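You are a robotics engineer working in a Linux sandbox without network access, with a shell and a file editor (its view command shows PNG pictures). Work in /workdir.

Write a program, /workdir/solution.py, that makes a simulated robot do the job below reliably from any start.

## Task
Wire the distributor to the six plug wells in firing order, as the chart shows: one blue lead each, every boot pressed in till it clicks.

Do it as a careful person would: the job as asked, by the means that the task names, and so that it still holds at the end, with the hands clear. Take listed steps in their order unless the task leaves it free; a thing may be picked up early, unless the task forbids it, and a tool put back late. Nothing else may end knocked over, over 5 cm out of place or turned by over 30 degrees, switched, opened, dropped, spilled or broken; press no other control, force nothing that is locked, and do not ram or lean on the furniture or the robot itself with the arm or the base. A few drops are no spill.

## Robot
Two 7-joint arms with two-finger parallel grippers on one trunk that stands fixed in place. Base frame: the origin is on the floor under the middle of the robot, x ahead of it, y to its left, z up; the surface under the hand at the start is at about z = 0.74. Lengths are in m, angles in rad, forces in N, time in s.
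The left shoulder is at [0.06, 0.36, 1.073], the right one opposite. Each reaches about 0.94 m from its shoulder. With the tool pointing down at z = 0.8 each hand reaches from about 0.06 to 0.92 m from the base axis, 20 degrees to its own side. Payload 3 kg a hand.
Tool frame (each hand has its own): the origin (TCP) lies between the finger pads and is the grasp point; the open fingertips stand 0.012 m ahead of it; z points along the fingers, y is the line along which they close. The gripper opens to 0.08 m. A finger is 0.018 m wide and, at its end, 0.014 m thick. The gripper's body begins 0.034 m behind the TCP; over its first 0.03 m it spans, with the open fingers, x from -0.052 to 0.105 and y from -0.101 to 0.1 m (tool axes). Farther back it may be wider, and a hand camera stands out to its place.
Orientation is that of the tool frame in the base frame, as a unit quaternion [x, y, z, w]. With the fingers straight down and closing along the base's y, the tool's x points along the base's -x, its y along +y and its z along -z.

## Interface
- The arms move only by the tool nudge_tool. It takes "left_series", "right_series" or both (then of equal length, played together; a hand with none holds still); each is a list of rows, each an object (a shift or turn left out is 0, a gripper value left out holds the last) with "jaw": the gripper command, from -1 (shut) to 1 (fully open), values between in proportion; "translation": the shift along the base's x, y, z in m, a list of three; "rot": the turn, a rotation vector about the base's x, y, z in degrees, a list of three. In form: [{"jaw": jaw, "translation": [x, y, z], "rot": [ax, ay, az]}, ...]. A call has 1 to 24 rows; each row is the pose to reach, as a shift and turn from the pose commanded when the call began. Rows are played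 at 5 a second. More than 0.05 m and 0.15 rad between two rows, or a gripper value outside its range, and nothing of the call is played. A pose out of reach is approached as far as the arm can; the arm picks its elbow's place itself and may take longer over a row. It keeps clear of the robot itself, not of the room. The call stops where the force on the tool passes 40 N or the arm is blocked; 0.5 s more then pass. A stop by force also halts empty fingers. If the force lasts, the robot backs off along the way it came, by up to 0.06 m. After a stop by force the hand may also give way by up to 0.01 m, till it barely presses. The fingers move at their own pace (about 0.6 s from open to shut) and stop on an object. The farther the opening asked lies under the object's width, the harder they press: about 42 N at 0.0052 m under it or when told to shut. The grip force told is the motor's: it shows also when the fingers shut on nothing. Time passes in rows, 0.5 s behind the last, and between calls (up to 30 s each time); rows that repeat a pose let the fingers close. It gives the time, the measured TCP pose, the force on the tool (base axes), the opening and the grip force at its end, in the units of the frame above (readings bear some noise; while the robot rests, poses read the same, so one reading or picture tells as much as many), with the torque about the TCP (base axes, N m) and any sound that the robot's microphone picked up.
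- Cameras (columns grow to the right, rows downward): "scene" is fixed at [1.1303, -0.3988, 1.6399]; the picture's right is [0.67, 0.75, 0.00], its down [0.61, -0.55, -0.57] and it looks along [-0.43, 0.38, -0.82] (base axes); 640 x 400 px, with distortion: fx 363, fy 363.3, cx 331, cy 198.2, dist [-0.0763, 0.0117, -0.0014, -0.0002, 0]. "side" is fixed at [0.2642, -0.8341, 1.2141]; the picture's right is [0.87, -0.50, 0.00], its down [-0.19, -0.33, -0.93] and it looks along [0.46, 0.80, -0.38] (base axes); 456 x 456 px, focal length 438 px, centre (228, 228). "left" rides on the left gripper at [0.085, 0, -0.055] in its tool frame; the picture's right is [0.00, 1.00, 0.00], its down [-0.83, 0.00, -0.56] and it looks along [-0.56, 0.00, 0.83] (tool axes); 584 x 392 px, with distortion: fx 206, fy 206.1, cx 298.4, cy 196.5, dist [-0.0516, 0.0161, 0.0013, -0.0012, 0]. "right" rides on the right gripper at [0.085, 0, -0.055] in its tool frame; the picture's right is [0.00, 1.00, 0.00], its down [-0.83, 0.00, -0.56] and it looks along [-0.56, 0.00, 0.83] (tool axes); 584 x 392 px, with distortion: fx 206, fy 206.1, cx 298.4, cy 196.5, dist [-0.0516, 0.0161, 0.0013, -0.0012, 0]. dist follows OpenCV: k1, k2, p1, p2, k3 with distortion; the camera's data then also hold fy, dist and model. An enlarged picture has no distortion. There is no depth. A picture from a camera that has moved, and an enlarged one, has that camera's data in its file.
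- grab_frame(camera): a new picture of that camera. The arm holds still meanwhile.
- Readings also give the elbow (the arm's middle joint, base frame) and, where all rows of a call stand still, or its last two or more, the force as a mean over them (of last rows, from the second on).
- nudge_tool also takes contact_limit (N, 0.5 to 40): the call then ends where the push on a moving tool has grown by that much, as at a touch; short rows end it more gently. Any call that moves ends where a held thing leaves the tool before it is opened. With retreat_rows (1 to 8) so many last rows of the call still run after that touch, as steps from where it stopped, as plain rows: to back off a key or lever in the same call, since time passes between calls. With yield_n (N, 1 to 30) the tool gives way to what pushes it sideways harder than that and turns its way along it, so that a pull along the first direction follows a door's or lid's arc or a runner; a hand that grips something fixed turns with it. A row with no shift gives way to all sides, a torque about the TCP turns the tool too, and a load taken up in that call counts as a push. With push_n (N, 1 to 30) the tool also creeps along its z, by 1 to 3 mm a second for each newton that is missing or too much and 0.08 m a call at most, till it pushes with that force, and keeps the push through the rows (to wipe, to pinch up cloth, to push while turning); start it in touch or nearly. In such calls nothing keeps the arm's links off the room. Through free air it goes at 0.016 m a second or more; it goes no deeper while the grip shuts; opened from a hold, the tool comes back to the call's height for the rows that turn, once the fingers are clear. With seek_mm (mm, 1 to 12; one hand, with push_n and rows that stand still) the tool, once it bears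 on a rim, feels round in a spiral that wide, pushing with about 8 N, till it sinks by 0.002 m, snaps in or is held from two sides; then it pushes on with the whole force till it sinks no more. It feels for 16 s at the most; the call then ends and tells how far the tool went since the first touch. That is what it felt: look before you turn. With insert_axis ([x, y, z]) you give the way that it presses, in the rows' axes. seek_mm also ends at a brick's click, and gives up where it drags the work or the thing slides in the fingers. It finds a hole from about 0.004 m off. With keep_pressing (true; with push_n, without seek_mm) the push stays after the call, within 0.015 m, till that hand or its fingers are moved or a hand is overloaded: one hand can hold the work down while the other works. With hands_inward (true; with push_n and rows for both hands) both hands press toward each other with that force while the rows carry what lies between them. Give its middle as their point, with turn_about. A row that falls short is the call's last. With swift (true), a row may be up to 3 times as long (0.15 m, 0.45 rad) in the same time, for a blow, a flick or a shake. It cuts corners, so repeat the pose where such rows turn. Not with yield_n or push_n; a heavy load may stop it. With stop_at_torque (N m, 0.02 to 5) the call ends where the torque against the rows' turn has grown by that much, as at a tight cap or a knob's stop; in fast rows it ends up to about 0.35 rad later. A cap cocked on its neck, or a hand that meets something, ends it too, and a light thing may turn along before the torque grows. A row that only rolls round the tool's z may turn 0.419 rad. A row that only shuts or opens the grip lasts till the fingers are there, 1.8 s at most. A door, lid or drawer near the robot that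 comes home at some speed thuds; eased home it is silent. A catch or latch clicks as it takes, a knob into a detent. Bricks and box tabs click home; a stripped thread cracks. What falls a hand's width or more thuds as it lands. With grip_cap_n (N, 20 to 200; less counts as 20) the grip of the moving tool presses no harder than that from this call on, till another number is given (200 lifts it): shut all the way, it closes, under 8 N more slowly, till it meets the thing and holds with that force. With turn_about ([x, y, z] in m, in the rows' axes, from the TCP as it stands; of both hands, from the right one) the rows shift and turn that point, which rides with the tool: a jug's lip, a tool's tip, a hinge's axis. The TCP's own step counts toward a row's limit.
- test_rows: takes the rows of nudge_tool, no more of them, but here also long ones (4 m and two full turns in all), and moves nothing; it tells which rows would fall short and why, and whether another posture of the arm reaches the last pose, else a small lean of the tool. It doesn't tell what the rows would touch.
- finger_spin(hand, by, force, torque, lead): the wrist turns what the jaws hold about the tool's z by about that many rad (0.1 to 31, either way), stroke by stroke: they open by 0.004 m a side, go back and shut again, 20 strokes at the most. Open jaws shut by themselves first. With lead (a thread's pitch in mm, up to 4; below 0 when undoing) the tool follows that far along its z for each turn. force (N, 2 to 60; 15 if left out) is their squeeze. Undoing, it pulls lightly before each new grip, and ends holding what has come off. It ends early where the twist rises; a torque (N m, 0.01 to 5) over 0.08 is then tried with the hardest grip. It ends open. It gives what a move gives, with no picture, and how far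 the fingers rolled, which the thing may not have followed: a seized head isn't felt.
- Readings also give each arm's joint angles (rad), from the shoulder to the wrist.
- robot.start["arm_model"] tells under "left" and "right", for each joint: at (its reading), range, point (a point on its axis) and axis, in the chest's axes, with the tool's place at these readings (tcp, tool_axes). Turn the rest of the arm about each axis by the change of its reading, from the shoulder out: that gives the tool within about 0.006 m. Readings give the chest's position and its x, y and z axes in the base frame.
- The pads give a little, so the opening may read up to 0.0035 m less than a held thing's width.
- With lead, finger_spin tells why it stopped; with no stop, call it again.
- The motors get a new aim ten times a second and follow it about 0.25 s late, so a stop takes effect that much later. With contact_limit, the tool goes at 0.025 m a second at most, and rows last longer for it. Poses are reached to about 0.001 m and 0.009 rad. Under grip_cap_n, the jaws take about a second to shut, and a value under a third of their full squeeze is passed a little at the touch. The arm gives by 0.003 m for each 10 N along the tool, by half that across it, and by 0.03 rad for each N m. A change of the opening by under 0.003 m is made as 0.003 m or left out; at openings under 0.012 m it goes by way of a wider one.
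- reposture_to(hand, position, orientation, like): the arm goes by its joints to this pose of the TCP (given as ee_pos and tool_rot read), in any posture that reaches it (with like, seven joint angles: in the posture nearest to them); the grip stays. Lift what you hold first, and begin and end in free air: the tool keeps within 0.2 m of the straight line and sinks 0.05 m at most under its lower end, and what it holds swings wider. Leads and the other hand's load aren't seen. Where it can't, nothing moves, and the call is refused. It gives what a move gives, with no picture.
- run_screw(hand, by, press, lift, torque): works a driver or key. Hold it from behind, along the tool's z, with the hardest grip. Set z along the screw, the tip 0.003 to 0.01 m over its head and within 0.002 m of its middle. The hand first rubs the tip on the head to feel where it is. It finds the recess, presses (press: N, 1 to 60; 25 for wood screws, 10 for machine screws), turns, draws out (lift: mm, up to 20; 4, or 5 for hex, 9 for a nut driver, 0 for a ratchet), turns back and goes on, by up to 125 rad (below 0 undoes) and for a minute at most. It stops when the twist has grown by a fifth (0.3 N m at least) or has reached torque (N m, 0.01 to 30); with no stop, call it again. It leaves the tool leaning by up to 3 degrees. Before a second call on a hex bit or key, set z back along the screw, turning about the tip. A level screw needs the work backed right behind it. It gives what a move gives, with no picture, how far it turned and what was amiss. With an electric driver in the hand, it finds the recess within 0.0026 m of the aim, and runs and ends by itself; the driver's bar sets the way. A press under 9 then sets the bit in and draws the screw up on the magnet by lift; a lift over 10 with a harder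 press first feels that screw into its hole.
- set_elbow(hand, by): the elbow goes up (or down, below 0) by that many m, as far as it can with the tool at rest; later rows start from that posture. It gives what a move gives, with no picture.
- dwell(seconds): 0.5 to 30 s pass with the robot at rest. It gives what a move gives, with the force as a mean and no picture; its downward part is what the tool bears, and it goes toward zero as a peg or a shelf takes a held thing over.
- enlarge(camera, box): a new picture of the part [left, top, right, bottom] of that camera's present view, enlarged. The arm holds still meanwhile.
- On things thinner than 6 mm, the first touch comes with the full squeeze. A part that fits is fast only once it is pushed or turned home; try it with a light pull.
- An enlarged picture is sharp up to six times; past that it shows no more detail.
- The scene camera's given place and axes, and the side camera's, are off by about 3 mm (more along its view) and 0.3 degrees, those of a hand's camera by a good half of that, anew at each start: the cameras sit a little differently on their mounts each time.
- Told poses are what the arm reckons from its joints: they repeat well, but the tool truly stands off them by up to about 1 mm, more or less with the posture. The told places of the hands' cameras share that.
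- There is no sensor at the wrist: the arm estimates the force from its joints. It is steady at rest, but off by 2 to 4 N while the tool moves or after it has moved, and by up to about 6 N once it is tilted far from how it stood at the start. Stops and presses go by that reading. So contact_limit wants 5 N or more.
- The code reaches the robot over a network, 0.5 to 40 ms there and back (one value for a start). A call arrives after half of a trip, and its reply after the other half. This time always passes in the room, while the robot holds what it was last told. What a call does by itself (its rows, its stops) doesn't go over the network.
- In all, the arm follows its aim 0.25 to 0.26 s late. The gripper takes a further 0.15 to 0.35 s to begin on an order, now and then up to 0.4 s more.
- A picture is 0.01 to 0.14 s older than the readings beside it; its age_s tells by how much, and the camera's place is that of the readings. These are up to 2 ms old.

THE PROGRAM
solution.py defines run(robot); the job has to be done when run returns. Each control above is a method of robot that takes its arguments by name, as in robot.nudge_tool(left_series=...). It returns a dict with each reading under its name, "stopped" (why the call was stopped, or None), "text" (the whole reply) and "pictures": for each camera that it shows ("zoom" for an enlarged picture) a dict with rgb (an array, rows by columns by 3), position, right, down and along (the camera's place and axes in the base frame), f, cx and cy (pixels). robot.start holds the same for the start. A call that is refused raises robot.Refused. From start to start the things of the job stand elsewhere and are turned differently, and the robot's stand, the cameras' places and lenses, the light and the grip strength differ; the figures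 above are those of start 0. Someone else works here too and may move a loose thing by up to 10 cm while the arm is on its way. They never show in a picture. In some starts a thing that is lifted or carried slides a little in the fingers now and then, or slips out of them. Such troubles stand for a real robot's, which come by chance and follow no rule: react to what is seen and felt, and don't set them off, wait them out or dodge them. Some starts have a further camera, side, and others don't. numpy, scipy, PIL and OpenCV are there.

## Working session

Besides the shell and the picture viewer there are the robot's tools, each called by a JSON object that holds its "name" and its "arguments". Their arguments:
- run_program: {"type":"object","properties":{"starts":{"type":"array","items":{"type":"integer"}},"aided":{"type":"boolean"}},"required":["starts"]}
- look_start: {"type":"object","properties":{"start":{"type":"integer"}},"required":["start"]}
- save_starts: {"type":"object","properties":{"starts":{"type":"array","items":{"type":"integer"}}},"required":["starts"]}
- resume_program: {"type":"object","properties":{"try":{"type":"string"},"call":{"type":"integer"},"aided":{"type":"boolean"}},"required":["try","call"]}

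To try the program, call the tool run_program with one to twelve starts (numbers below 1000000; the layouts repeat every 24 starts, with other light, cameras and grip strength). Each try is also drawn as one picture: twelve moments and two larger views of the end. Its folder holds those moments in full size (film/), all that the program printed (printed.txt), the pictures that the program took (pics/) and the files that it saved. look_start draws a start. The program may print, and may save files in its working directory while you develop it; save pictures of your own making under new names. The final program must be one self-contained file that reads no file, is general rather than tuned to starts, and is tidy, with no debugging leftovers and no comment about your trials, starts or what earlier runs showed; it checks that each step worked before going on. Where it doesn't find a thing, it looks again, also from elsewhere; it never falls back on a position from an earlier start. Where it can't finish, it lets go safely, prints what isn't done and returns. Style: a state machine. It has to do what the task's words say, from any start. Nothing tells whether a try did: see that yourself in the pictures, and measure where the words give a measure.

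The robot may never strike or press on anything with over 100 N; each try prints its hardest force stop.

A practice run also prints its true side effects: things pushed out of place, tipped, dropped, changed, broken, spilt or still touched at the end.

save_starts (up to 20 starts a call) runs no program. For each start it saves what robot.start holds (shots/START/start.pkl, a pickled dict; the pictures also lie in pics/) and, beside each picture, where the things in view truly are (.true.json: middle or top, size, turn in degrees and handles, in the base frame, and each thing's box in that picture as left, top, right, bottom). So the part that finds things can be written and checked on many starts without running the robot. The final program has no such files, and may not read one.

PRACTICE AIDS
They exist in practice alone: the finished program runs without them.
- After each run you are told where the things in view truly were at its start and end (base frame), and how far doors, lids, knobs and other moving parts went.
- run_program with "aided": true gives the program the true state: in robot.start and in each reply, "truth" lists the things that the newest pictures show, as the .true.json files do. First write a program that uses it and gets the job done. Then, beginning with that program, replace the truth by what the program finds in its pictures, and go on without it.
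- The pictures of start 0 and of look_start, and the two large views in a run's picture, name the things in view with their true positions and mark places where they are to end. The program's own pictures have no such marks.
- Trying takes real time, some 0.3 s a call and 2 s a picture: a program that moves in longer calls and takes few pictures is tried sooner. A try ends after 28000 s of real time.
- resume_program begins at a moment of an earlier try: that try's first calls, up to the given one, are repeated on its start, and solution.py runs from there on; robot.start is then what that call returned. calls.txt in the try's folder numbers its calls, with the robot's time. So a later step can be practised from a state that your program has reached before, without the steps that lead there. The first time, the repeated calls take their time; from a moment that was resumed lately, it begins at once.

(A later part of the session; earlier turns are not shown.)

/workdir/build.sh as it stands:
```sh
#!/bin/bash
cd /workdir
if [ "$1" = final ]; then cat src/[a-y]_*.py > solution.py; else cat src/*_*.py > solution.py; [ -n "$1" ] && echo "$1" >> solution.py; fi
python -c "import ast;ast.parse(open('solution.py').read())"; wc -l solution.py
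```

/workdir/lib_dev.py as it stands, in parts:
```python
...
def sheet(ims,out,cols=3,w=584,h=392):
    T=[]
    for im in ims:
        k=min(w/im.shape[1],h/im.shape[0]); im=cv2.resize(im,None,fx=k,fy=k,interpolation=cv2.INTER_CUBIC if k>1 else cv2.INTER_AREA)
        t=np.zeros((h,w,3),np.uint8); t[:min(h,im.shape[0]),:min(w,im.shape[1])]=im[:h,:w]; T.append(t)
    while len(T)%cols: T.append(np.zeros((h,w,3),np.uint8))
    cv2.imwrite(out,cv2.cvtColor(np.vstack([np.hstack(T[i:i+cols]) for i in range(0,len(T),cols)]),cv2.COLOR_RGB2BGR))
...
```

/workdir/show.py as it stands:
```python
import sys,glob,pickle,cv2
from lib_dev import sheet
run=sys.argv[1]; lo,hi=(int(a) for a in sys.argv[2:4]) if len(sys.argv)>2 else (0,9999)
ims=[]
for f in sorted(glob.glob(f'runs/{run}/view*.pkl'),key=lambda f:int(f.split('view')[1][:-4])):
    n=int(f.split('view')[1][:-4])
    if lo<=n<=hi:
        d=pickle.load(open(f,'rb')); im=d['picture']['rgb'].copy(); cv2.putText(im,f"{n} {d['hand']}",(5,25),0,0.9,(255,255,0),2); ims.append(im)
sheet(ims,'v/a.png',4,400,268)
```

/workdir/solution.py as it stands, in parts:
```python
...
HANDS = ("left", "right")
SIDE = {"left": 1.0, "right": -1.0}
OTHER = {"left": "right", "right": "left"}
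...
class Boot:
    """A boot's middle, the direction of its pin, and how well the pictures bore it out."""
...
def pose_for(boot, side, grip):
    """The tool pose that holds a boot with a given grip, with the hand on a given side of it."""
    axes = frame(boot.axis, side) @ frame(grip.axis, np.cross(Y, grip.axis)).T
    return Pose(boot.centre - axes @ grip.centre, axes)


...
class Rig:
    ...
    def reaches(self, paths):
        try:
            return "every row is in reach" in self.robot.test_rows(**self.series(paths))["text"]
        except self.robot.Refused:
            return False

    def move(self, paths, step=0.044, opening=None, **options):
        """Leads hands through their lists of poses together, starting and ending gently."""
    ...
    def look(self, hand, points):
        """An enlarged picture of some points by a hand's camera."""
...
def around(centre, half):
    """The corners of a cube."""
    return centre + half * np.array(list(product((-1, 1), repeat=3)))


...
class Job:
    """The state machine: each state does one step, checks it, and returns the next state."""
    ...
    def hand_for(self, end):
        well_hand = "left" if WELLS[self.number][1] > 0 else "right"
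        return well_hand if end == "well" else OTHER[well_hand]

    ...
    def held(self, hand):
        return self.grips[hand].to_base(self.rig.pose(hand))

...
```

```bash
cd /workdir; cat > lg.sh <<'E'
#!/bin/bash
# compact log
grep -v -e '   look' runs/$1/log.txt | sed -E 's/stopped in row [0-9]+ \([a-z]+ hand\): //g; s/; the commanded pose is now the measured one//g; s/\| it sank.*//; s/it sank and bears again, or is held from two sides/SANK/; s/the (left|right) tool went since the first touch/went/; s/array//g; s/nudge_tool //' | cut -c1-${2:-230}
E
chmod +x lg.sh; ./lg.sh 013_start0 | grep -v -e '   boot' -e '== recover' -e 'grip .*0.028' | head -150
```

```text
== find_tester lead None call 0 t 0
   tester [ 0.7308 -0.0211  0.7404] -0.09 149.89 {'left': ([ 0.0007,  0.0015,  0.0018,  0.0007, -0.0022, -0.0013]), 'right': ([-0.0015,  0.0003, -0.0013, -0.0002, -0.0029,  0.0017])} chart [ 0.913  -0.1895  0.913   0.2355]
== find_lead lead 2 call 17 t 25
== pick lead 2 call 22 t 28
   plan right [ 0.567  -0.2817  0.749 ] [-1.   -0.02 -0.  ] 0.74 tcp [ 0.5735 -0.2816  0.757 ] z [-0.67 -0.02 -0.74] x [-0.74 -0.02  0.67] 0.036
   lying [ 0.5668 -0.2818  0.7492] [-1.   -0.02 -0.  ] 0.89 moved [-0.0002 -0.0001  0.0002]
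   grip 27 right 0 -> 0.0175 42.2 F [-0.1, -0.1, 0.7]
== present lead 2 call 28 t 41
== catch lead 2 call 29 t 44
   grip 38 left 0 -> 0.0175 41.7 F [-1.2, 3.4, -1.2]
== plug_tower lead 2 call 38 t 59
   held [ 0.0043 -0.0002  0.0086] [0.76 0.   0.65] 0.74 lean 40.6 tip moved [ 0.0052 -0.0001 -0.0022]
   held [0.0002 0.0001 0.0093] [0.58 0.   0.82] 0.93 lean 54.8 tip moved [-0.0017  0.0002  0.0019]
   seat bearing 180
   held [-0.     -0.0007  0.0096] [0.58 0.02 0.82] 0.91 lean 54.9 tip moved [-0.0003 -0.0005  0.0003]
   ! 45 ['l'] SANK went: [-0.0017, -0.0003, -0.0093] | heard: snap 
   pressed 45 True tip-socket [ 0.0019  0.0009 -0.0135] F [-1.4, 4.3, 1.1] q [0.757, 0.878, -0.367, 1.564, -0.442, 0.18, 1.023]
== plug_well lead 2 call 48 t 76
   held [0.0043 0.0003 0.0086] [ 0.76 -0.03  0.64] 0.71 lean 40.2 tip moved [ 0.0001 -0.0002 -0.0001]
   seat bearing -90
   held [ 0.0013 -0.0002  0.01  ] [ 0.67 -0.    0.74] 0.80 lean 47.6 tip moved [-0.0052  0.      0.0037]
   ! 54 ['r'] SANK went: [-0.0009, 0.0, -0.0121] | heard: snap 
   pressed 54 True tip-socket [-0.0005  0.0023 -0.0129] F [1.6, -3.1, 3.0] q [-0.272, 0.84, 0.546, 1.653, 0.602, 0.74, -1.934]
== find_lead lead 5 call 57 t 92
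== pick lead 5 call 62 t 94
   plan left [0.5782 0.2953 0.749 ] [-0.99 -0.16  0.  ] 0.73 tcp [0.5846 0.2964 0.757 ] z [-0.66 -0.11 -0.74] x [-0.73 -0.12  0.67] 0.036
   lying [0.5782 0.296  0.7492] [-0.99 -0.17 -0.  ] 0.90 moved [0.     0.0007 0.0002]
   grip 67 left 0 -> 0.0175 42.3 F [-0.6, 0.8, -0.2]
== present lead 5 call 68 t 107
== catch lead 5 call 69 t 111
   grip 78 right 0 -> 0.0178 42.3 F [-1.1, -1.7, -1.1]
== plug_tower lead 5 call 78 t 125
   held [0.     0.0008 0.0107] [ 0.61 -0.01  0.79] 0.79 lean 52.4 tip moved [-0.0027  0.0006  0.0034]
   held [-0.0006 -0.0003  0.0087] [0.52 0.   0.85] 0.85 lean 58.5 tip moved [-0.0038 -0.0002  0.0022]
   seat bearing -170
   held [-0.0012 -0.0008  0.0091] [ 0.53 -0.    0.85] 0.92 lean 58.3 tip moved [-0.0006 -0.0007  0.0004]
   ! 85 ['r'] SANK went: [-0.0001, 0.0004, -0.0059] 
   pressed 85 False tip-socket [ 0.0016  0.0001 -0.0076] F [0.2, -0.3, 1.9] q [0.365, 0.784, 0.035, 1.665, -0.307, 0.134, 0.286]
   SETBACK 86 no click {'left': (([0.7495, 0.1379, 0.9716]), 0.0175, [0.6, 2.3, -0.7]), 'right': (([ 0.7657, -0.0455,  0.8912]), 0.0175, [0.8, -3.5, -0.8])}
== plug_tower lead 5 call 86 t 137
   held [0.0003 0.0007 0.0105] [0.64 0.   0.77] 0.73 lean 50.3 tip moved [ 0.001   0.0002 -0.0007]
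   held [ 0.0006 -0.0007  0.0088] [0.65 0.   0.76] 0.78 lean 49.7 tip moved [ 0.0048  0.0002 -0.0025]
   seat bearing -170
   held [-0.001  -0.0006  0.0091] [ 0.55 -0.01  0.83] 0.88 lean 56.4 tip moved [-0.004  -0.0001  0.002 ]
   ! 93 ['r'] SANK went: [-0.0005, 0.002, -0.0087] 
   pressed 93 False tip-socket [ 0.0006 -0.0001 -0.0073] F [0.3, -1.3, 1.2] q [0.562, 0.789, -0.182, 1.644, -0.387, 0.185, 0.602]
   SETBACK 94 no click {'left': (([0.7505, 0.1381, 0.9706]), 0.0175, [0.9, 1.8, -0.7]), 'right': (([ 0.7655, -0.0425,  0.8908]), 0.0175, [0.8, -2.2, -0.4])}
== plug_tower lead 5 call 94 t 148
   held [0.0011 0.0007 0.0097] [ 0.7  -0.01  0.72] 0.73 lean 45.8 tip moved [ 0.0022 -0.0004 -0.0021]
   held [-0.0011 -0.0007  0.0092] [ 0.53 -0.    0.85] 0.92 lean 58.0 tip moved [-0.0006  0.      0.0005]
   seat bearing -170
   held [-0.0014 -0.0011  0.0093] [ 0.48 -0.01  0.88] 0.88 lean 61.1 tip moved [-0.0015 -0.0005  0.0008]
   ! 101 ['r'] SANK went: [0.0013, 0.0018, -0.0064] 
   pressed 101 False tip-socket [ 0.003   0.0006 -0.0069] F [-0.8, -3.0, 0.6] q [0.354, 0.784, 0.052, 1.641, -0.323, 0.197, 0.29]
   SETBACK 102 no click {'left': (([0.7499, 0.1383, 0.9703]), 0.0175, [1.2, 0.9, -0.4]), 'right': (([ 0.767 , -0.0447,  0.8917]), 0.0175, [0.3, -3.2, 0.4])}
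== plug_tower lead 5 call 102 t 162
   held [0.0009 0.0007 0.0096] [ 0.72 -0.01  0.7 ] 0.76 lean 44.1 tip moved [ 0.0004  0.     -0.0006]
   held [-0.001  -0.0006  0.0091] [ 0.52 -0.    0.85] 0.86 lean 58.7 tip moved [ 0.0013  0.0006 -0.0007]
   seat bearing -160
   held [-0.0011 -0.0007  0.0095] [ 0.56 -0.01  0.83] 0.80 lean 55.7 tip moved [ 0.001  -0.0004 -0.0003]
   ! 109 ['r'] SANK went: [-0.0002, 0.0005, -0.0068] 
   pressed 109 False tip-socket [ 0.0007 -0.     -0.0091] F [1.8, -2.1, 1.7] q [0.372, 0.785, 0.021, 1.684, -0.323, 0.075, 0.307]
   SETBACK 110 no click {'left': (([0.7504, 0.1389, 0.9702]), 0.0175, [0.4, 1.2, -1.2]), 'right': (([ 0.7651, -0.0456,  0.8893]), 0.0175, [1.4, -1.6, -0.1])}
== plug_tower lead 5 call 110 t 174
   held [0.0011 0.0004 0.0099] [0.73 0.01 0.69] 0.74 lean 43.3 tip moved [0.0004 0.0001 0.0001]
   held [-0.0009 -0.0007  0.0094] [ 0.55 -0.01  0.83] 0.79 lean 56.5 tip moved [-0.0001  0.0001  0.0001]
   seat bearing -170
   held [-0.0013 -0.0003  0.0092] [ 0.51 -0.01  0.86] 0.92 lean 59.1 tip moved [-0.0013  0.0004  0.0004]
   ! 117 ['r'] SANK went: [-0.0003, 0.0026, -0.006] 
   pressed 117 False tip-socket [ 0.0014  0.0004 -0.0074] F [3.1, -2.3, 1.3] q [0.571, 0.792, -0.183, 1.625, -0.365, 0.241, 0.602]
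   SETBACK 118 no click {'left': (([0.7501, 0.1387, 0.9702]), 0.0175, [-0.3, 2.7, -3.6]), 'right': (([ 0.7661, -0.0422,  0.8912]), 0.0175, [0.1, -1.6, -0.6])}
== plug_tower lead 5 call 118 t 188
   held [0.0015 0.0008 0.0096] [0.74 0.01 0.67] 0.79 lean 42.4 tip moved [ 0.0006  0.0005 -0.0006]
   held [-0.0012 -0.0006  0.0096] [ 0.52 -0.01  0.86] 0.93 lean 58.8 tip moved [ 0.0001 -0.0003  0.0003]
   seat bearing -170
   held [-0.0016 -0.0006  0.0097] [ 0.51 -0.02  0.86] 0.91 lean 59.6 tip moved [-0.0006 -0.0002  0.0003]
   ! 125 ['r'] SANK went: [0.0012, 0.0017, -0.006] 
   pressed 125 False tip-socket [ 0.0022  0.0001 -0.0068] F [-1.1, -1.8, 0.8] q [0.559, 0.791, -0.168, 1.623, -0.321, 0.246, 0.562]
   SETBACK 126 no click {'left': (([0.7501, 0.1384, 0.9701]), 0.0175, [0.5, 2.8, 0.4]), 'right': (([ 0.7665, -0.0429,  0.8917]), 0.0175, [0.0, -3.9, -0.2])}
== plug_tower lead 5 call 126 t 201
   held [0.0016 0.0007 0.0097] [0.73 0.01 0.68] 0.79 lean 42.8 tip moved [-0.     -0.      0.0002]
   held [-0.0014 -0.0007  0.0096] [ 0.5  -0.01  0.86] 0.94 lean 59.9 tip moved [ 0.      0.0001 -0.    ]
   seat bearing -170
   held [-0.0013 -0.0009  0.0094] [ 0.5  -0.01  0.86] 0.92 lean 59.9 tip moved [ 0.0002 -0.0002 -0.0002]
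   ! 133 ['r'] SANK went: [0.0009, 0.0007, -0.0055] 
   pressed 133 False tip-socket [ 0.0021  0.0005 -0.0069] F [1.6, -1.4, 0.1] q [0.358, 0.782, 0.051, 1.646, -0.264, 0.19, 0.258]
   SETBACK 134 no click {'left': (([0.7496, 0.1381, 0.9703]), 0.0175, [0.3, 1.3, -1.2]), 'right': (([ 0.7668, -0.0449,  0.8915]), 0.0175, [0.1, -3.5, -0.7])}
== plug_tower lead 5 call 134 t 212
   held [0.0014 0.0006 0.0097] [0.74 0.01 0.67] 0.78 lean 42.0 tip moved [ 0.     -0.0001 -0.0003]
   held [-0.001  -0.0009  0.0091] [ 0.52 -0.01  0.85] 0.86 lean 58.3 tip moved [ 0.0009  0.0001 -0.0006]
   seat bearing -160
   held [ 0.0008 -0.0006  0.0085] [ 0.63 -0.02  0.78] 0.83 lean 51.2 tip moved [ 0.0043  0.     -0.0024]
   ! 141 ['r'] SANK went: [-0.0035, 0.0002, -0.0126] | heard: snap 
   pressed 141 True tip-socket [-0.0034 -0.0018 -0.0134] F [-0.3, -0.8, 1.9] q [0.44, 0.798, -0.063, 1.716, -0.3, -0.033, 0.297]
== plug_well lead 5 call 144 t 232
   held [0.0021 0.0006 0.0089] [0.75 0.01 0.66] 0.80 lean 41.7 tip moved [ 0.0008 -0.0001 -0.0009]
   seat bearing 90
   held [0.0001 0.0007 0.0111] [0.64 0.   0.77] 0.89 lean 50.5 tip moved [-0.0047 -0.0001  0.0048]
   ! 150 ['l'] SANK went: [-0.0018, 0.001, 0.0004] 
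   pressed 150 False tip-socket [-0.0009  0.0005 -0.0011] F [0.1, 2.9, 1.6] q [0.019, 0.749, 0.29, 1.637, 0.749, 0.738, -1.916]
   SETBACK 151 no click {'left': (([0.7284, 0.1048, 0.8868]), 0.0175, [-0.3, 2.5, -2.0]), 'right': (([ 0.6102, -0.3506,  1.0581]), 0.0275, [0.3, -0.1, -1.6])}
== plug_well lead 5 call 151 t 245
   held [0.0006 0.0006 0.0106] [0.64 0.01 0.77] 0.89 lean 50.0 tip moved [ 0.0007  0.     -0.0006]
   seat bearing 90
   held [0.0001 0.0003 0.0109] [0.64 0.   0.77] 0.88 lean 50.1 tip moved [-0.0006 -0.0003  0.0003]
   ! 157 ['l'] SANK went: [-0.0002, -0.0009, -0.0079] 
   pressed 157 False tip-socket [-0.0005 -0.0021 -0.0094] F [-0.9, 2.7, -1.1] q [-0.012, 0.792, 0.323, 1.602, 0.738, 0.766, -1.909]
   SETBACK 158 no click {'left': (([0.7312, 0.1031, 0.8781]), 0.0175, [0.1, 3.7, -0.6]), 'right': (([ 0.6102, -0.3506,  1.0581]), 0.0275, [0.6, 0.0, -1.0])}
== plug_well lead 5 call 158 t 255
   SETBACK 160 the grip will not do {'left': (([0.7312, 0.149 , 0.9304]), 0.0275, [-1.1, 1.8, -2.6]), 'right': (([ 0.6103, -0.3506,  1.0581]), 0.0275, [0.5, -0.2, -0.6])}
   SETBACK 163 the arm fell short {'left': (([0.6128, 0.314 , 1.061 ]), 0.0275, [-0.8, 0.0, -0.9]), 'right': (([ 0.6101, -0.3507,  1.0581]), 0.0275, [0.0, 0.6, 1.1])}
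== unplug lead 5 call 166 t 269
   seat bearing 180
   ! 170 ['r'] the force on the tool changed by as much as was asked; the commanded pose now lies on the row's line, as far along as the tool got the force on the tool changed by as much as was asked; the commanded pose now lies o
   grip 171 right 0 -> 0.0175 42.4 F [-0.2, -4.2, 3.9]
   ! 172 ['r'] None heard: pop
== present lead 5 call 173 t 283
== catch lead 5 call 174 t 288
   grip 183 left 0 -> 0.0178 41.7 F [0.8, 1.4, -3.6]
== plug_tower lead 5 call 183 t 302
   held [-0.0003 -0.0001  0.0097] [0.57 0.   0.82] 0.89 lean 55.6 tip moved [-0.0024 -0.0001  0.0024]
   held [ 0.0025 -0.0002  0.0101] [ 0.57 -0.    0.82] 0.78 lean 55.1 tip moved [ 0.0005 -0.0003  0.0028]
   seat bearing -170
   held [ 0.0005 -0.0008  0.0115] [ 0.58 -0.02  0.82] 0.92 lean 54.7 tip moved [-0.0019 -0.001   0.0013]
   ! 190 ['r'] SANK went: [0.0, 0.0028, -0.0061] 
   pressed 190 False tip-socket [ 0.0021 -0.0001 -0.0077] F [-0.1, -2.4, 2.3] q [0.557, 0.791, -0.19, 1.649, -0.513, 0.143, 0.731]
   SETBACK 191 no click {'left': (([0.751 , 0.1377, 0.9699]), 0.0178, [0.9, 1.4, -1.2]), 'right': (([ 0.7658, -0.042 ,  0.8929]), 0.0175, [0.3, -2.8, -2.5])}
== plug_tower lead 5 call 191 t 317
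   held [0.     0.0006 0.0096] [ 0.57 -0.    0.82] 0.85 lean 54.9 tip moved [ 0.0005  0.0006 -0.0002]
   held [ 0.0001 -0.0007  0.0115] [ 0.57 -0.02  0.82] 0.90 lean 55.4 tip moved [-0.0006  0.0002  0.0002]
   ! 194 test_rows ['r'] None right hand would fall short: row 1 (row 1: the arm would meet the other arm; short by 0.018 m and 0.0 rad; another posture of the arm reaches the last pose)
   seat bearing -160
   held [ 0.0033 -0.0009  0.0095] [ 0.68 -0.02  0.73] 0.78 lean 46.9 tip moved [ 0.006  -0.0001 -0.0043]
   ! 199 ['r'] SANK went: [-0.0039, -0.0002, -0.0124] | heard: snap 
   pressed 199 True tip-socket [-0.0038 -0.0021 -0.0132] F [2.4, -2.1, 2.8] q [0.485, 0.81, -0.14, 1.724, -0.414, -0.127, 0.422]
== plug_well lead 5 call 202 t 337
   held [-0.0003  0.0007  0.0094] [0.58 0.01 0.82] 0.84 lean 54.6 tip moved [-0.0001  0.0003 -0.0003]
   seat bearing 90
   held [0.0002 0.0007 0.0094] [0.58 0.   0.81] 0.89 lean 54.3 tip moved [ 0.0005 -0.     -0.0001]
   ! 208 ['l'] SANK went: [0.0002, 0.0013, -0.0071] 
   pressed 208 False tip-socket [ 0.0004 -0.0004 -0.0116] F [1.4, 1.8, -4.9] q [0.103, 0.771, 0.194, 1.592, 0.752, 0.785, -1.878]
   SETBACK 209 no click {'left': (([0.7319, 0.103 , 0.8772]), 0.0178, [0.5, 1.9, -0.9]), 'right': (([ 0.6108, -0.3515,  1.0588]), 0.0275, [1.0, 0.0, -0.4])}
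== plug_well lead 5 call 209 t 348
   held [0.0002 0.0005 0.0095] [0.59 0.01 0.81] 0.91 lean 53.7 tip moved [ 0.0003 -0.0001 -0.    ]
   seat bearing 90
   held [0.0001 0.0007 0.0095] [0.57 0.   0.82] 0.90 lean 55.2 tip moved [-0.0007  0.      0.0003]
   ! 215 ['l'] SANK went: [0.0, 0.0021, -0.0091] | heard: snap 
   pressed 215 True tip-socket [ 0.0003 -0.0004 -0.0132] F [0.0, 4.1, -0.4] q [0.068, 0.78, 0.234, 1.593, 0.735, 0.775, -1.888]
== find_lead lead 3 call 218 t 365
== pick lead 3 call 223 t 367
```

```bash
cd /workdir; ./lg.sh 013_start14 420 | head -40 | tail -22; tail -5 runs/013_start0/log.txt | cut -c1-500
```

```text
   held [-0.0006 -0.0006  0.0115] [ 0.47 -0.03  0.88] 0.93 lean 62.2 tip moved [-0.0005 -0.0005  0.0003]
   ! 45 ['l'] SANK went: [-0.0027, -0.0007, -0.01] | heard: snap 
   pressed 45 True tip-socket [ 0.0005 -0.0002 -0.0132] F [-1.5, -0.7, -0.3] q [-1.546, -0.768, 2.293, 2.103, 0.339, 0.166, 0.667]
   grip 46 left 0.028 -> 0.0279 0.0 F [-2.4, -0.2, -1.3]
   ! 48 ['l'] None left hand out of reach, approached as far as the arm can: row 5 (row 5: the arm would meet the other arm; short by 0.031 m and 0.0 rad)
   SETBACK 48 the arm fell short {'left': (([ 0.5252, -0.0494,  1.0485]), 0.0279, [-0.2, 0.7, -1.0]), 'right': (([ 0.5509, -0.2269,  0.9712]), 0.0176, [-1.1, 1.1, 0.0])}
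== recover lead 2 call 48 t 76
   grip 49 left 0.028 -> 0.0279 0.1 F [-0.1, 0.7, -1.2]
   ! 50 ['l'] None left hand out of reach, approached as far as the arm can: row 1 (row 1: the arm would meet the other arm; short by 0.006 m and 0.0 rad)
   SETBACK 50 the arm fell short {'left': (([ 0.5254, -0.0495,  1.0485]), 0.0279, [-0.2, 0.6, -1.0]), 'right': (([ 0.5509, -0.2269,  0.9712]), 0.0176, [-1.0, 1.1, -0.1])}
== recover lead 2 call 50 t 78
   grip 51 left 0.028 -> 0.0279 0.2 F [-0.2, 0.7, -1.2]
   ! 52 ['l'] None left hand out of reach, approached as far as the arm can: row 1 (row 1: the arm would meet the other arm; short by 0.006 m and 0.0 rad)
   SETBACK 52 the arm fell short {'left': (([ 0.5254, -0.0495,  1.0485]), 0.0279, [-0.2, 0.5, -1.2]), 'right': (([ 0.5509, -0.2269,  0.9712]), 0.0176, [-1.0, 1.0, 0.0])}
== recover lead 2 call 52 t 80
   grip 53 left 0.028 -> 0.0279 0.0 F [-0.4, 0.6, -1.2]
   ! 54 ['l'] None left hand out of reach, approached as far as the arm can: row 1 (row 1: the arm would meet the other arm; short by 0.006 m and 0.0 rad)
   SETBACK 54 the arm fell short {'left': (([ 0.5254, -0.0495,  1.0485]), 0.0279, [-0.4, 0.7, -1.1]), 'right': (([ 0.5509, -0.2269,  0.9712]), 0.0176, [-1.1, 0.9, 0.0])}
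== recover lead 2 call 54 t 81
   grip 55 left 0.028 -> 0.0279 0.1 F [-0.3, 0.6, -1.2]
   ! 56 ['l'] None left hand out of reach, approached as far as the arm can: row 1 (row 1: the arm would meet the other arm; short by 0.006 m and 0.0 rad)
   SETBACK 56 the arm fell short {'left': (([ 0.5254, -0.0495,  1.0485]), 0.0279, [-0.1, 0.6, -1.2]), 'right': (([ 0.5509, -0.2269,  0.9712]), 0.0176, [-1.0, 1.1, 0.0])}
   grip 349 right 0.028 -> 0.0275 0.0 F [0.8, -4.7, -1.0]
   ! 350 nudge_tool ['r'] None right hand out of reach, approached as far as the arm can: row 1 (row 1: the arm would meet the other arm; short by 0.006 m and 0.0 rad)
   SETBACK 350 the arm fell short {'left': (array([0.7002, 0.164 , 0.9699]), 0.0175, [-0.4, 4.5, -1.5]), 'right': (array([0.6832, 0.0236, 1.0484]), 0.0275, [0.8, -4.5, -1.2])}
== give_up lead 4 call 350 t 528
   grip 351 left 0.028 -> 0.0275 0.1 F [-0.4, 4.2, -1.4]
```

```bash
cd /workdir; ls runs/013_start14/film runs/013_start0/film; python -c "
import cv2,glob
from lib_dev import sheet
f=sorted(glob.glob('runs/013_start14/film/*'))[5:8]+sorted(glob.glob('runs/013_start0/film/*'))[-4:-1]
sheet([cv2.imread(x)[...,::-1] for x in f],'v/a.png',3,640,400)"; grep pressed runs/013_start0/log.txt | tail -8
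```

```text
runs/013_start0/film:
00_0s.png
01_22s.png
02_47s.png
03_71s.png
04_98s.png
05_125s.png
06_160s.png
07_210s.png
08_273s.png
09_350s.png
10_440s.png
11_532s.png

runs/013_start14/film:
00_0s.png
01_12s.png
02_23s.png
03_33s.png
04_45s.png
05_58s.png
06_77s.png
07_88s.png
08_99s.png
09_111s.png
10_124s.png
11_133s.png
   pressed 199 True tip-socket [-0.0038 -0.0021 -0.0132] F [2.4, -2.1, 2.8] q [0.485, 0.81, -0.14, 1.724, -0.414, -0.127, 0.422]
   pressed 208 False tip-socket [ 0.0004 -0.0004 -0.0116] F [1.4, 1.8, -4.9] q [0.103, 0.771, 0.194, 1.592, 0.752, 0.785, -1.878]
   pressed 215 True tip-socket [ 0.0003 -0.0004 -0.0132] F [0.0, 4.1, -0.4] q [0.068, 0.78, 0.234, 1.593, 0.735, 0.775, -1.888]
   pressed 248 True tip-socket [ 0.0018 -0.     -0.0129] F [-1.7, 2.8, -1.4] q [0.813, 0.867, -0.278, 1.595, 0.094, 0.108, 0.246]
   pressed 257 True tip-socket [-0.0006  0.0023 -0.0131] F [0.2, -3.9, 2.3] q [-0.129, 0.983, 0.394, 1.321, 0.635, 0.902, -1.895]
   pressed 292 False tip-socket [ 0.0021 -0.0003 -0.0085] F [0.0, -3.9, 2.0] q [0.983, 0.866, -0.511, 1.642, 0.009, 0.237, 0.709]
   pressed 307 False tip-socket [ 0.0024 -0.0029  0.0006] F [-0.8, -6.2, 3.9] q [0.445, 0.757, 0.084, 1.691, 0.026, 0.141, -0.274]
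   pressed 319 True tip-socket [ 0.0012 -0.0002 -0.0123] F [-0.7, -0.6, -0.4] q [1.025, 0.89, -0.557, 1.676, 0.023, 0.15, 0.737]
```

View /workdir/v/a.png

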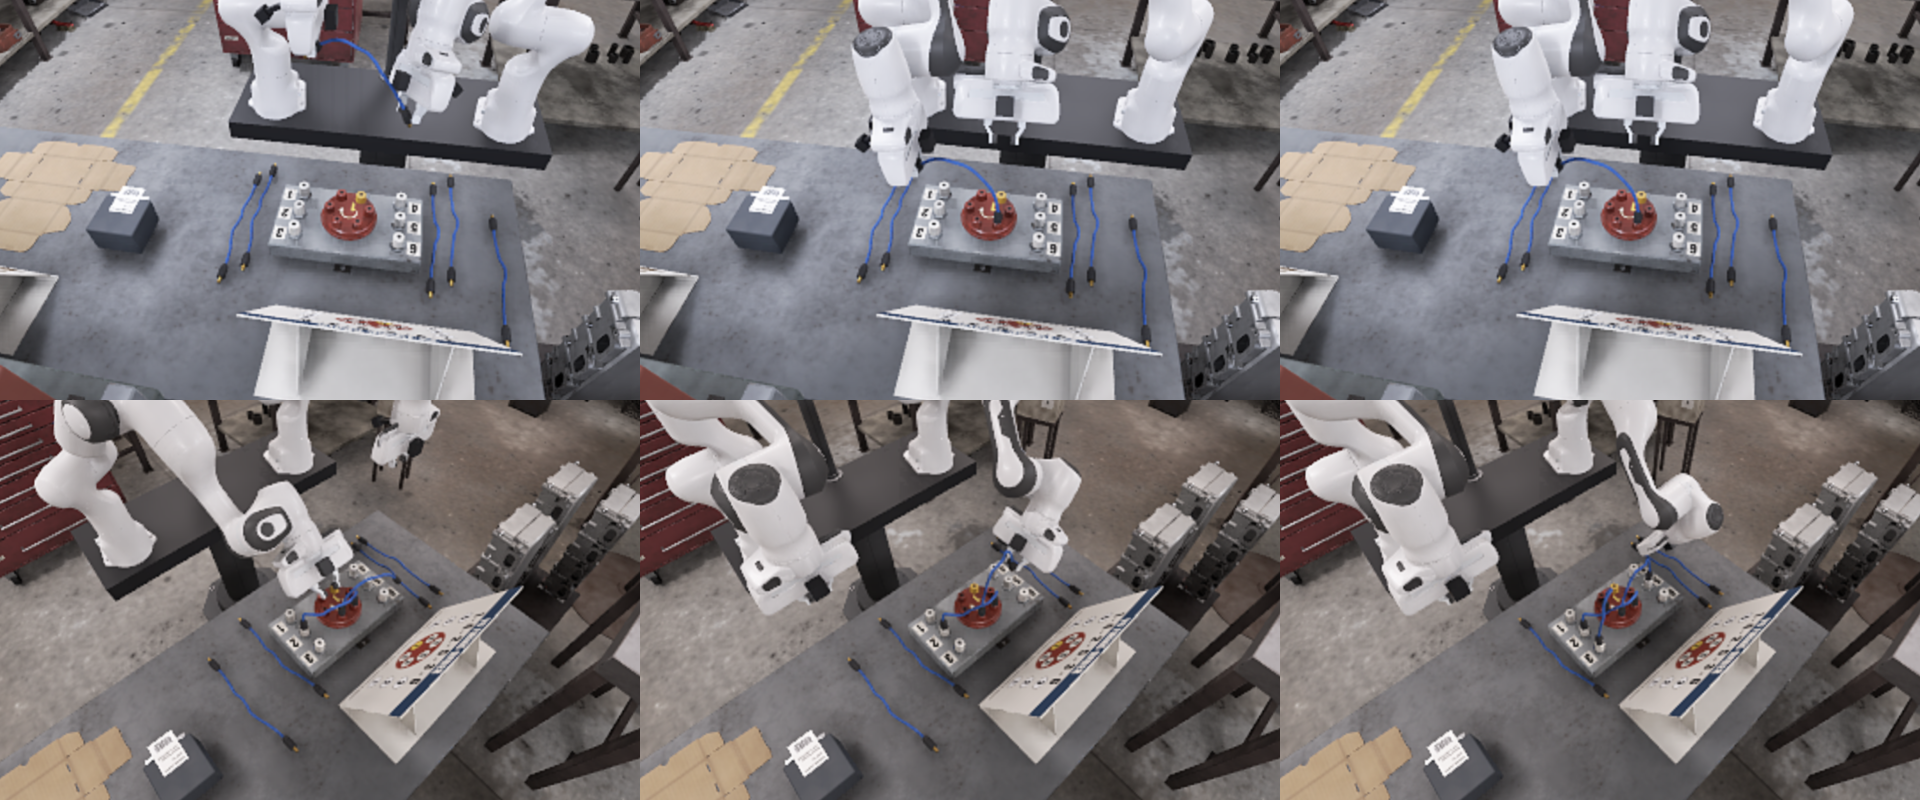

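```bash
cd /workdir; cat > exp.py <<'E'
def _exp(job):
    rig=job.rig; hand,helper=job.hand_for('tower'),job.hand_for('well'); out=SIDE[helper]*Y
    for a,b,dz,tilt in ((0.10,0.14,0,0),(0.08,0.16,0.0,0),(0.12,0.13,0,0)):
        c=job.tester.foot+np.array([-0.1,0,0.33])
        goals={hand:[pose_for(Boot(c,-Z),-X,job.grips[hand])],helper:[pose_for(Boot(c+a*X+b*out+dz*Z,-Z+tilt*out),out,job.grips[helper])]}
        print(rig.reaches(goals))
        try: rig.move(goals,step=0.03)
        except Setback as e: print(e); continue
        for h in HANDS:
            rig.look(h,around(job.held(h).centre,0.03)); rig.look(OTHER[h],around(job.held(h).centre,0.03))
        print([rig.readings[h+'_joint angles'] for h in HANDS])
Job.plug_tower=_exp
E
./build.sh "RESUME=('013_start0',78)"; cat exp.py >> solution.py
```

```text
1130 solution.py
```

{"name": "resume_program", "arguments": {"try": "013_start0", "call": 78}}

```text
start 0: the program ran to its end; ended at 131 s after 19 calls; force stops 0; side effects: ig lead a is still touched; ig lead b is still touched; picture: runs/014_start0/film.png
truly, at the start (base frame, m): ignition lead middle [0.716, -0.222, 0.745]; lead boot middle [0.566, -0.231, 0.749], turned -84.0 degrees; lead boot middle [0.865, -0.201, 0.749], turned -84.0 degrees; ignition lead middle [0.717, -0.282, 0.745]; lead boot middle [0.566, -0.28, 0.749], turned -88.0 degrees; lead boot middle [0.867, -0.271, 0.749], turned -88.0 degrees; ignition lead middle [0.767, -0.36, 0.745]; lead boot middle [0.616, -0.367, 0.749], turned -85.0 degrees; lead boot middle [0.916, -0.34, 0.749], turned -85.0 degrees; ignition lead middle [0.717, 0.216, 0.745]; lead boot middle [0.566, 0.212, 0.749], turned -91.0 degrees; lead boot middle [0.867, 0.208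, 0.749], turned -91.0 degrees; ignition lead middle [0.709, 0.265, 0.745]; lead boot middle [0.559, 0.249, 0.749], turned -86.0 degrees; lead boot middle [0.86, 0.269, 0.749], turned -86.0 degrees; ignition lead middle [0.724, 0.327, 0.745]
truly, at the end (base frame, m): ignition lead middle [0.716, -0.222, 0.745]; lead boot middle [0.566, -0.231, 0.749], turned -84.0 degrees; lead boot middle [0.865, -0.201, 0.749], turned -84.0 degrees; ignition lead middle [0.758, -0.067, 0.924]; lead boot middle [0.73, -0.137, 0.842], turned 0.0 degrees; lead boot middle [0.77, 0.002, 0.854], turned 54.0 degrees; ignition lead middle [0.767, -0.36, 0.745]; lead boot middle [0.616, -0.367, 0.749], turned -85.0 degrees; lead boot middle [0.916, -0.34, 0.749], turned -85.0 degrees; ignition lead middle [0.717, 0.216, 0.745]; lead boot middle [0.566, 0.212, 0.749], turned -91.0 degrees; lead boot middle [0.867, 0.208, 0.749], turned -91.0 degrees; ignition lead middle [0.709, 0.265, 0.745]; lead boot middle [0.559, 0.249, 0.749], turned -86.0 degrees; lead boot middle [0.86, 0.269, 0.749], turned -86.0 degrees; ignition lead middle [0.696, 0.04, 1.141]
True
[[0.281, 0.454, -0.157, 1.56, 0.988, 1.211, -1.836], [0.456, 0.127, 0.099, 2.079, -0.993, 0.45, 1.358]]
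True
[[0.274, 0.379, -0.164, 1.667, 0.977, 1.196, -1.876], [0.457, 0.129, 0.103, 2.072, -0.977, 0.469, 1.346]]
True
[[0.272, 0.524, -0.14, 1.459, 0.984, 1.216, -1.812], [0.457, 0.129, 0.101, 2.075, -0.988, 0.461, 1.358]]
Not plugged: tower 1, well 1, tower 3, well 3, tower 4, well 4, tower 5, well 5, tower 6, well 6
plugged 2 states 0 real 27
```

```bash
cd /workdir; python show.py 014_start0
```

```text
(no output)
```

View /workdir/v/a.png

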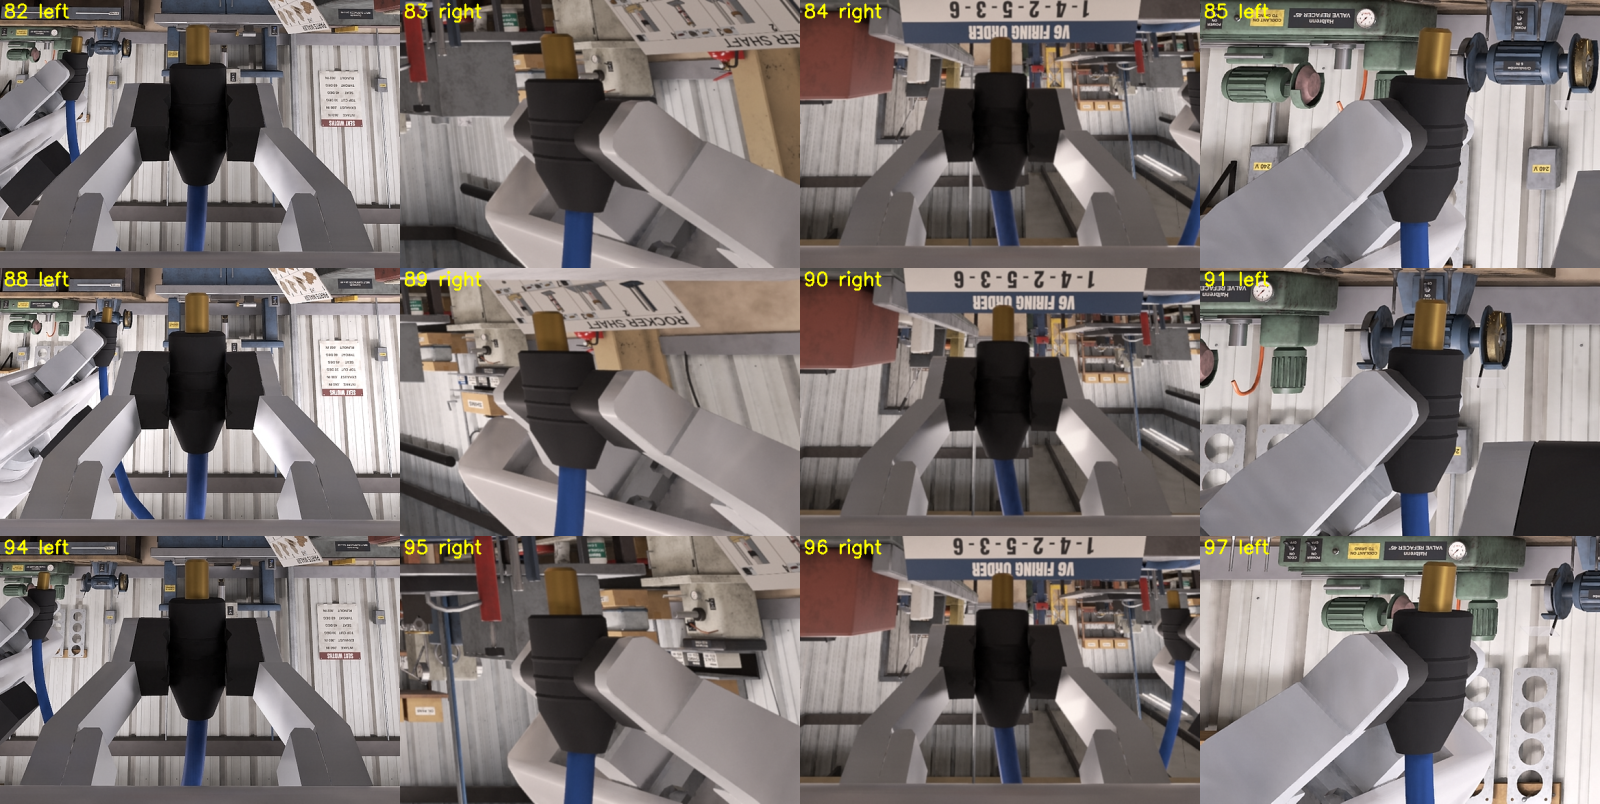

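```bash
cd /workdir && wc -l src/*.py && cat build.sh && cat src/a_head.py src/b_view.py
```

```text
  102 src/a_head.py
   64 src/b_view.py
  139 src/c_block.py
  162 src/d_boot.py
  128 src/e_room.py
   89 src/f_rig.py
  363 src/g_job.py
   82 src/z_debug.py
 1129 total
#!/bin/bash
cd /workdir
if [ "$1" = final ]; then cat src/[a-y]_*.py > solution.py; else cat src/*_*.py > solution.py; [ -n "$1" ] && echo "$1" >> solution.py; fi
python -c "import ast;ast.parse(open('solution.py').read())"; wc -l solution.py
"""Wires the distributor to the six plug wells, one lead after the other.

The hand on the well's side lifts a lead by one boot and the other hand takes the
hanging end out of the air. That end goes into the tower, the first into the well.
"""
from collections import Counter
from itertools import combinations, product

import cv2
import numpy as np
from scipy.optimize import least_squares
from scipy.spatial.transform import Rotation

X, Y, Z = np.eye(3)
HANDS = ("left", "right")
SIDE = {"left": 1.0, "right": -1.0}
OTHER = {"left": "right", "right": "left"}
FINGERS_DOWN = np.diag([-1.0, 1.0, -1.0])
CAMERA_AT = np.array([0.085, 0.0, -0.055])
TABLE_Z = 0.74

# The chart: towers clockwise from the yellow one, wells 1-3 right and 4-6 left.
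FIRING_ORDER = (1, 4, 2, 5, 3, 6)

# The tester, from the middle of its foot.
BLOCK_HALF = np.array([0.093, 0.175])
BLOCK_HEIGHT = 0.046
CAP_RADIUS, CAP_HEIGHT = 0.065, 0.082
TOWER_RING, TOWER_HEIGHT = 0.046, 0.102
WELLS = {n + 1: np.array([0.06 * (n % 3 - 1), 0.118 if n > 2 else -0.118, 0.09]) for n in range(6)}
HOLE_RADIUS, SOCKET_RADIUS = 0.0045, 0.012

# The chart's board, which leans back, and the red disc on it.
CHART_HALF_WIDTH, CHART_SLANT, CHART_LEAN = 0.2125, 0.3, 30
DISC_UP, DISC_RADIUS = 0.127, 0.071

# A boot, along its axis from its middle toward the pin.
TIP, FACE, WAIST, TAIL = 0.0245, 0.0105, -0.0135, -0.0245
PIN_RADIUS, BOOT_RADIUS, NECK_RADIUS, CABLE_RADIUS = 0.004, 0.009, 0.0045, 0.003
PLUG_DEPTH, CABLE_LENGTH = 0.013, 0.255


def unit(v):
    v = np.asarray(v, float)
    return v / np.maximum(np.linalg.norm(v, axis=-1, keepdims=True), 1e-9)


def turn(axis, degrees):
    return Rotation.from_rotvec(unit(axis) * np.radians(degrees)).as_matrix()


def angle_between(a, b):
    return np.degrees(np.arccos(np.clip(np.sum(unit(a) * unit(b), -1), -1, 1)))


def ramp(value, low, high):
    return np.clip((value - low) / (high - low), 0, 1)


def grid(*axes):
    return np.stack(np.meshgrid(*axes, indexing="ij"), -1)


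def distance(a, b):
    return np.linalg.norm(np.asarray(a) - b, axis=-1)


def frame(first, second):
    """Right-handed axes: one along the first direction, the next as near as can be to the second."""
    third = unit(np.cross(first, second))
    return np.stack([unit(first), np.cross(third, unit(first)), third], 1)


class Pose:
    """The place and axes of a tool."""

    def __init__(self, position, axes):
        self.position, self.axes = np.array(position, float), axes

    def shifted(self, by):
        return Pose(self.position + by, self.axes)

    def backed(self, by):
        return self.shifted(-by * self.axes[:, 2])

    def raised(self, height):
        return self.shifted(Z * max(height - self.position[2], 0))

    def to_base(self, points):
        return self.position + points @ self.axes.T

    def to_tool(self, points):
        return (points - self.position) @ self.axes

    def turn_to(self, other):
        return Rotation.from_matrix(other.axes @ self.axes.T).as_rotvec()

    def toward(self, other, share):
        return Pose(self.position + share * (other.position - self.position),
                    Rotation.from_rotvec(share * self.turn_to(other)).as_matrix() @ self.axes)


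# ---------------------------------------------------------------- pictures

class View:
    """A picture with its camera's place, corrected for the mounting error."""

    def __init__(self, picture, mount=np.zeros(6), gains=np.ones(3)):
        self.picture = picture
        self.place(mount)
        self.rgb = cv2.GaussianBlur(picture["rgb"].astype(np.float32), (0, 0), 0.7) * gains.astype(np.float32)
        r, g, b = self.rgb.transpose(2, 0, 1)
        total = r + g + b + 20
        self.grey = (r + g + b) / 3
        self.blue = ramp((b - r) / total, 0.17, 0.31)
        self.brass = ramp((g - b) / total, 0.045, 0.11) * ramp((r - g) / total, 0.0, 0.04)
        self.red = ramp((r - g) / total, 0.08, 0.18) * (1 - self.brass)
        self.shade = -np.log(self.grey + 8)

    def place(self, mount):
        axes = np.stack([self.picture[k] for k in ("right", "down", "along")], 1)
        self.position = self.picture["position"] + axes @ mount[:3]
        self.axes = axes @ Rotation.from_rotvec(mount[3:]).as_matrix()

    def project(self, points):
        p = self.picture
        local = (np.asarray(points) - self.position) @ self.axes
        depth = np.maximum(local[..., 2], 1e-3)
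        x, y = local[..., 0] / depth, local[..., 1] / depth
        if "dist" in p:
            k1, k2, p1, p2, k3 = p["dist"]
            r = np.minimum(x * x + y * y, 4.0)
            gain = 1 + k1 * r + k2 * r ** 2 + k3 * r ** 3
            x, y = (x * gain + 2 * p1 * x * y + p2 * (r + 2 * x * x),
                    y * gain + p1 * (r + 2 * y * y) + 2 * p2 * x * y)
        return np.stack([p["f"] * x + p["cx"], p.get("fy", p["f"]) * y + p["cy"]], -1)

    def rays(self, pixels):
        """Lines of sight of an enlarged picture, which has no distortion."""
        p = self.picture
        xy = (np.asarray(pixels, float) - [p["cx"], p["cy"]]) / p["f"]
        return unit(np.concatenate([xy, np.ones_like(xy[..., :1])], -1) @ self.axes.T)

    def shows(self, points, border=0):
        uv = self.project(points)
        return np.all((uv >= border) & (uv <= np.array(self.grey.shape[::-1]) - 1 - border), -1)

    def sample(self, image, points):
        """The image's values where a two-dimensional array of points appears."""
        uv = np.clip(self.project(points), -1e4, 1e4).astype(np.float32)
        return cv2.remap(image, uv[..., 0], uv[..., 1], cv2.INTER_LINEAR, borderMode=cv2.BORDER_REPLICATE)


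def white_gains(picture):
    """Channel gains that make the mostly grey workshop neutral."""
    rgb = picture["rgb"].reshape(-1, 3).astype(float) + 1
    grey = rgb.mean(1, keepdims=True)
    return np.median((grey / rgb)[(grey[:, 0] > 40) & (grey[:, 0] < 230)], 0)


def level_patch(centre, half, step):
    """A level square of points round a centre."""
    ticks = np.arange(-round(half / step), round(half / step) + 1) * step
    return centre + grid(ticks, ticks, [0.0])[:, :, 0]
```

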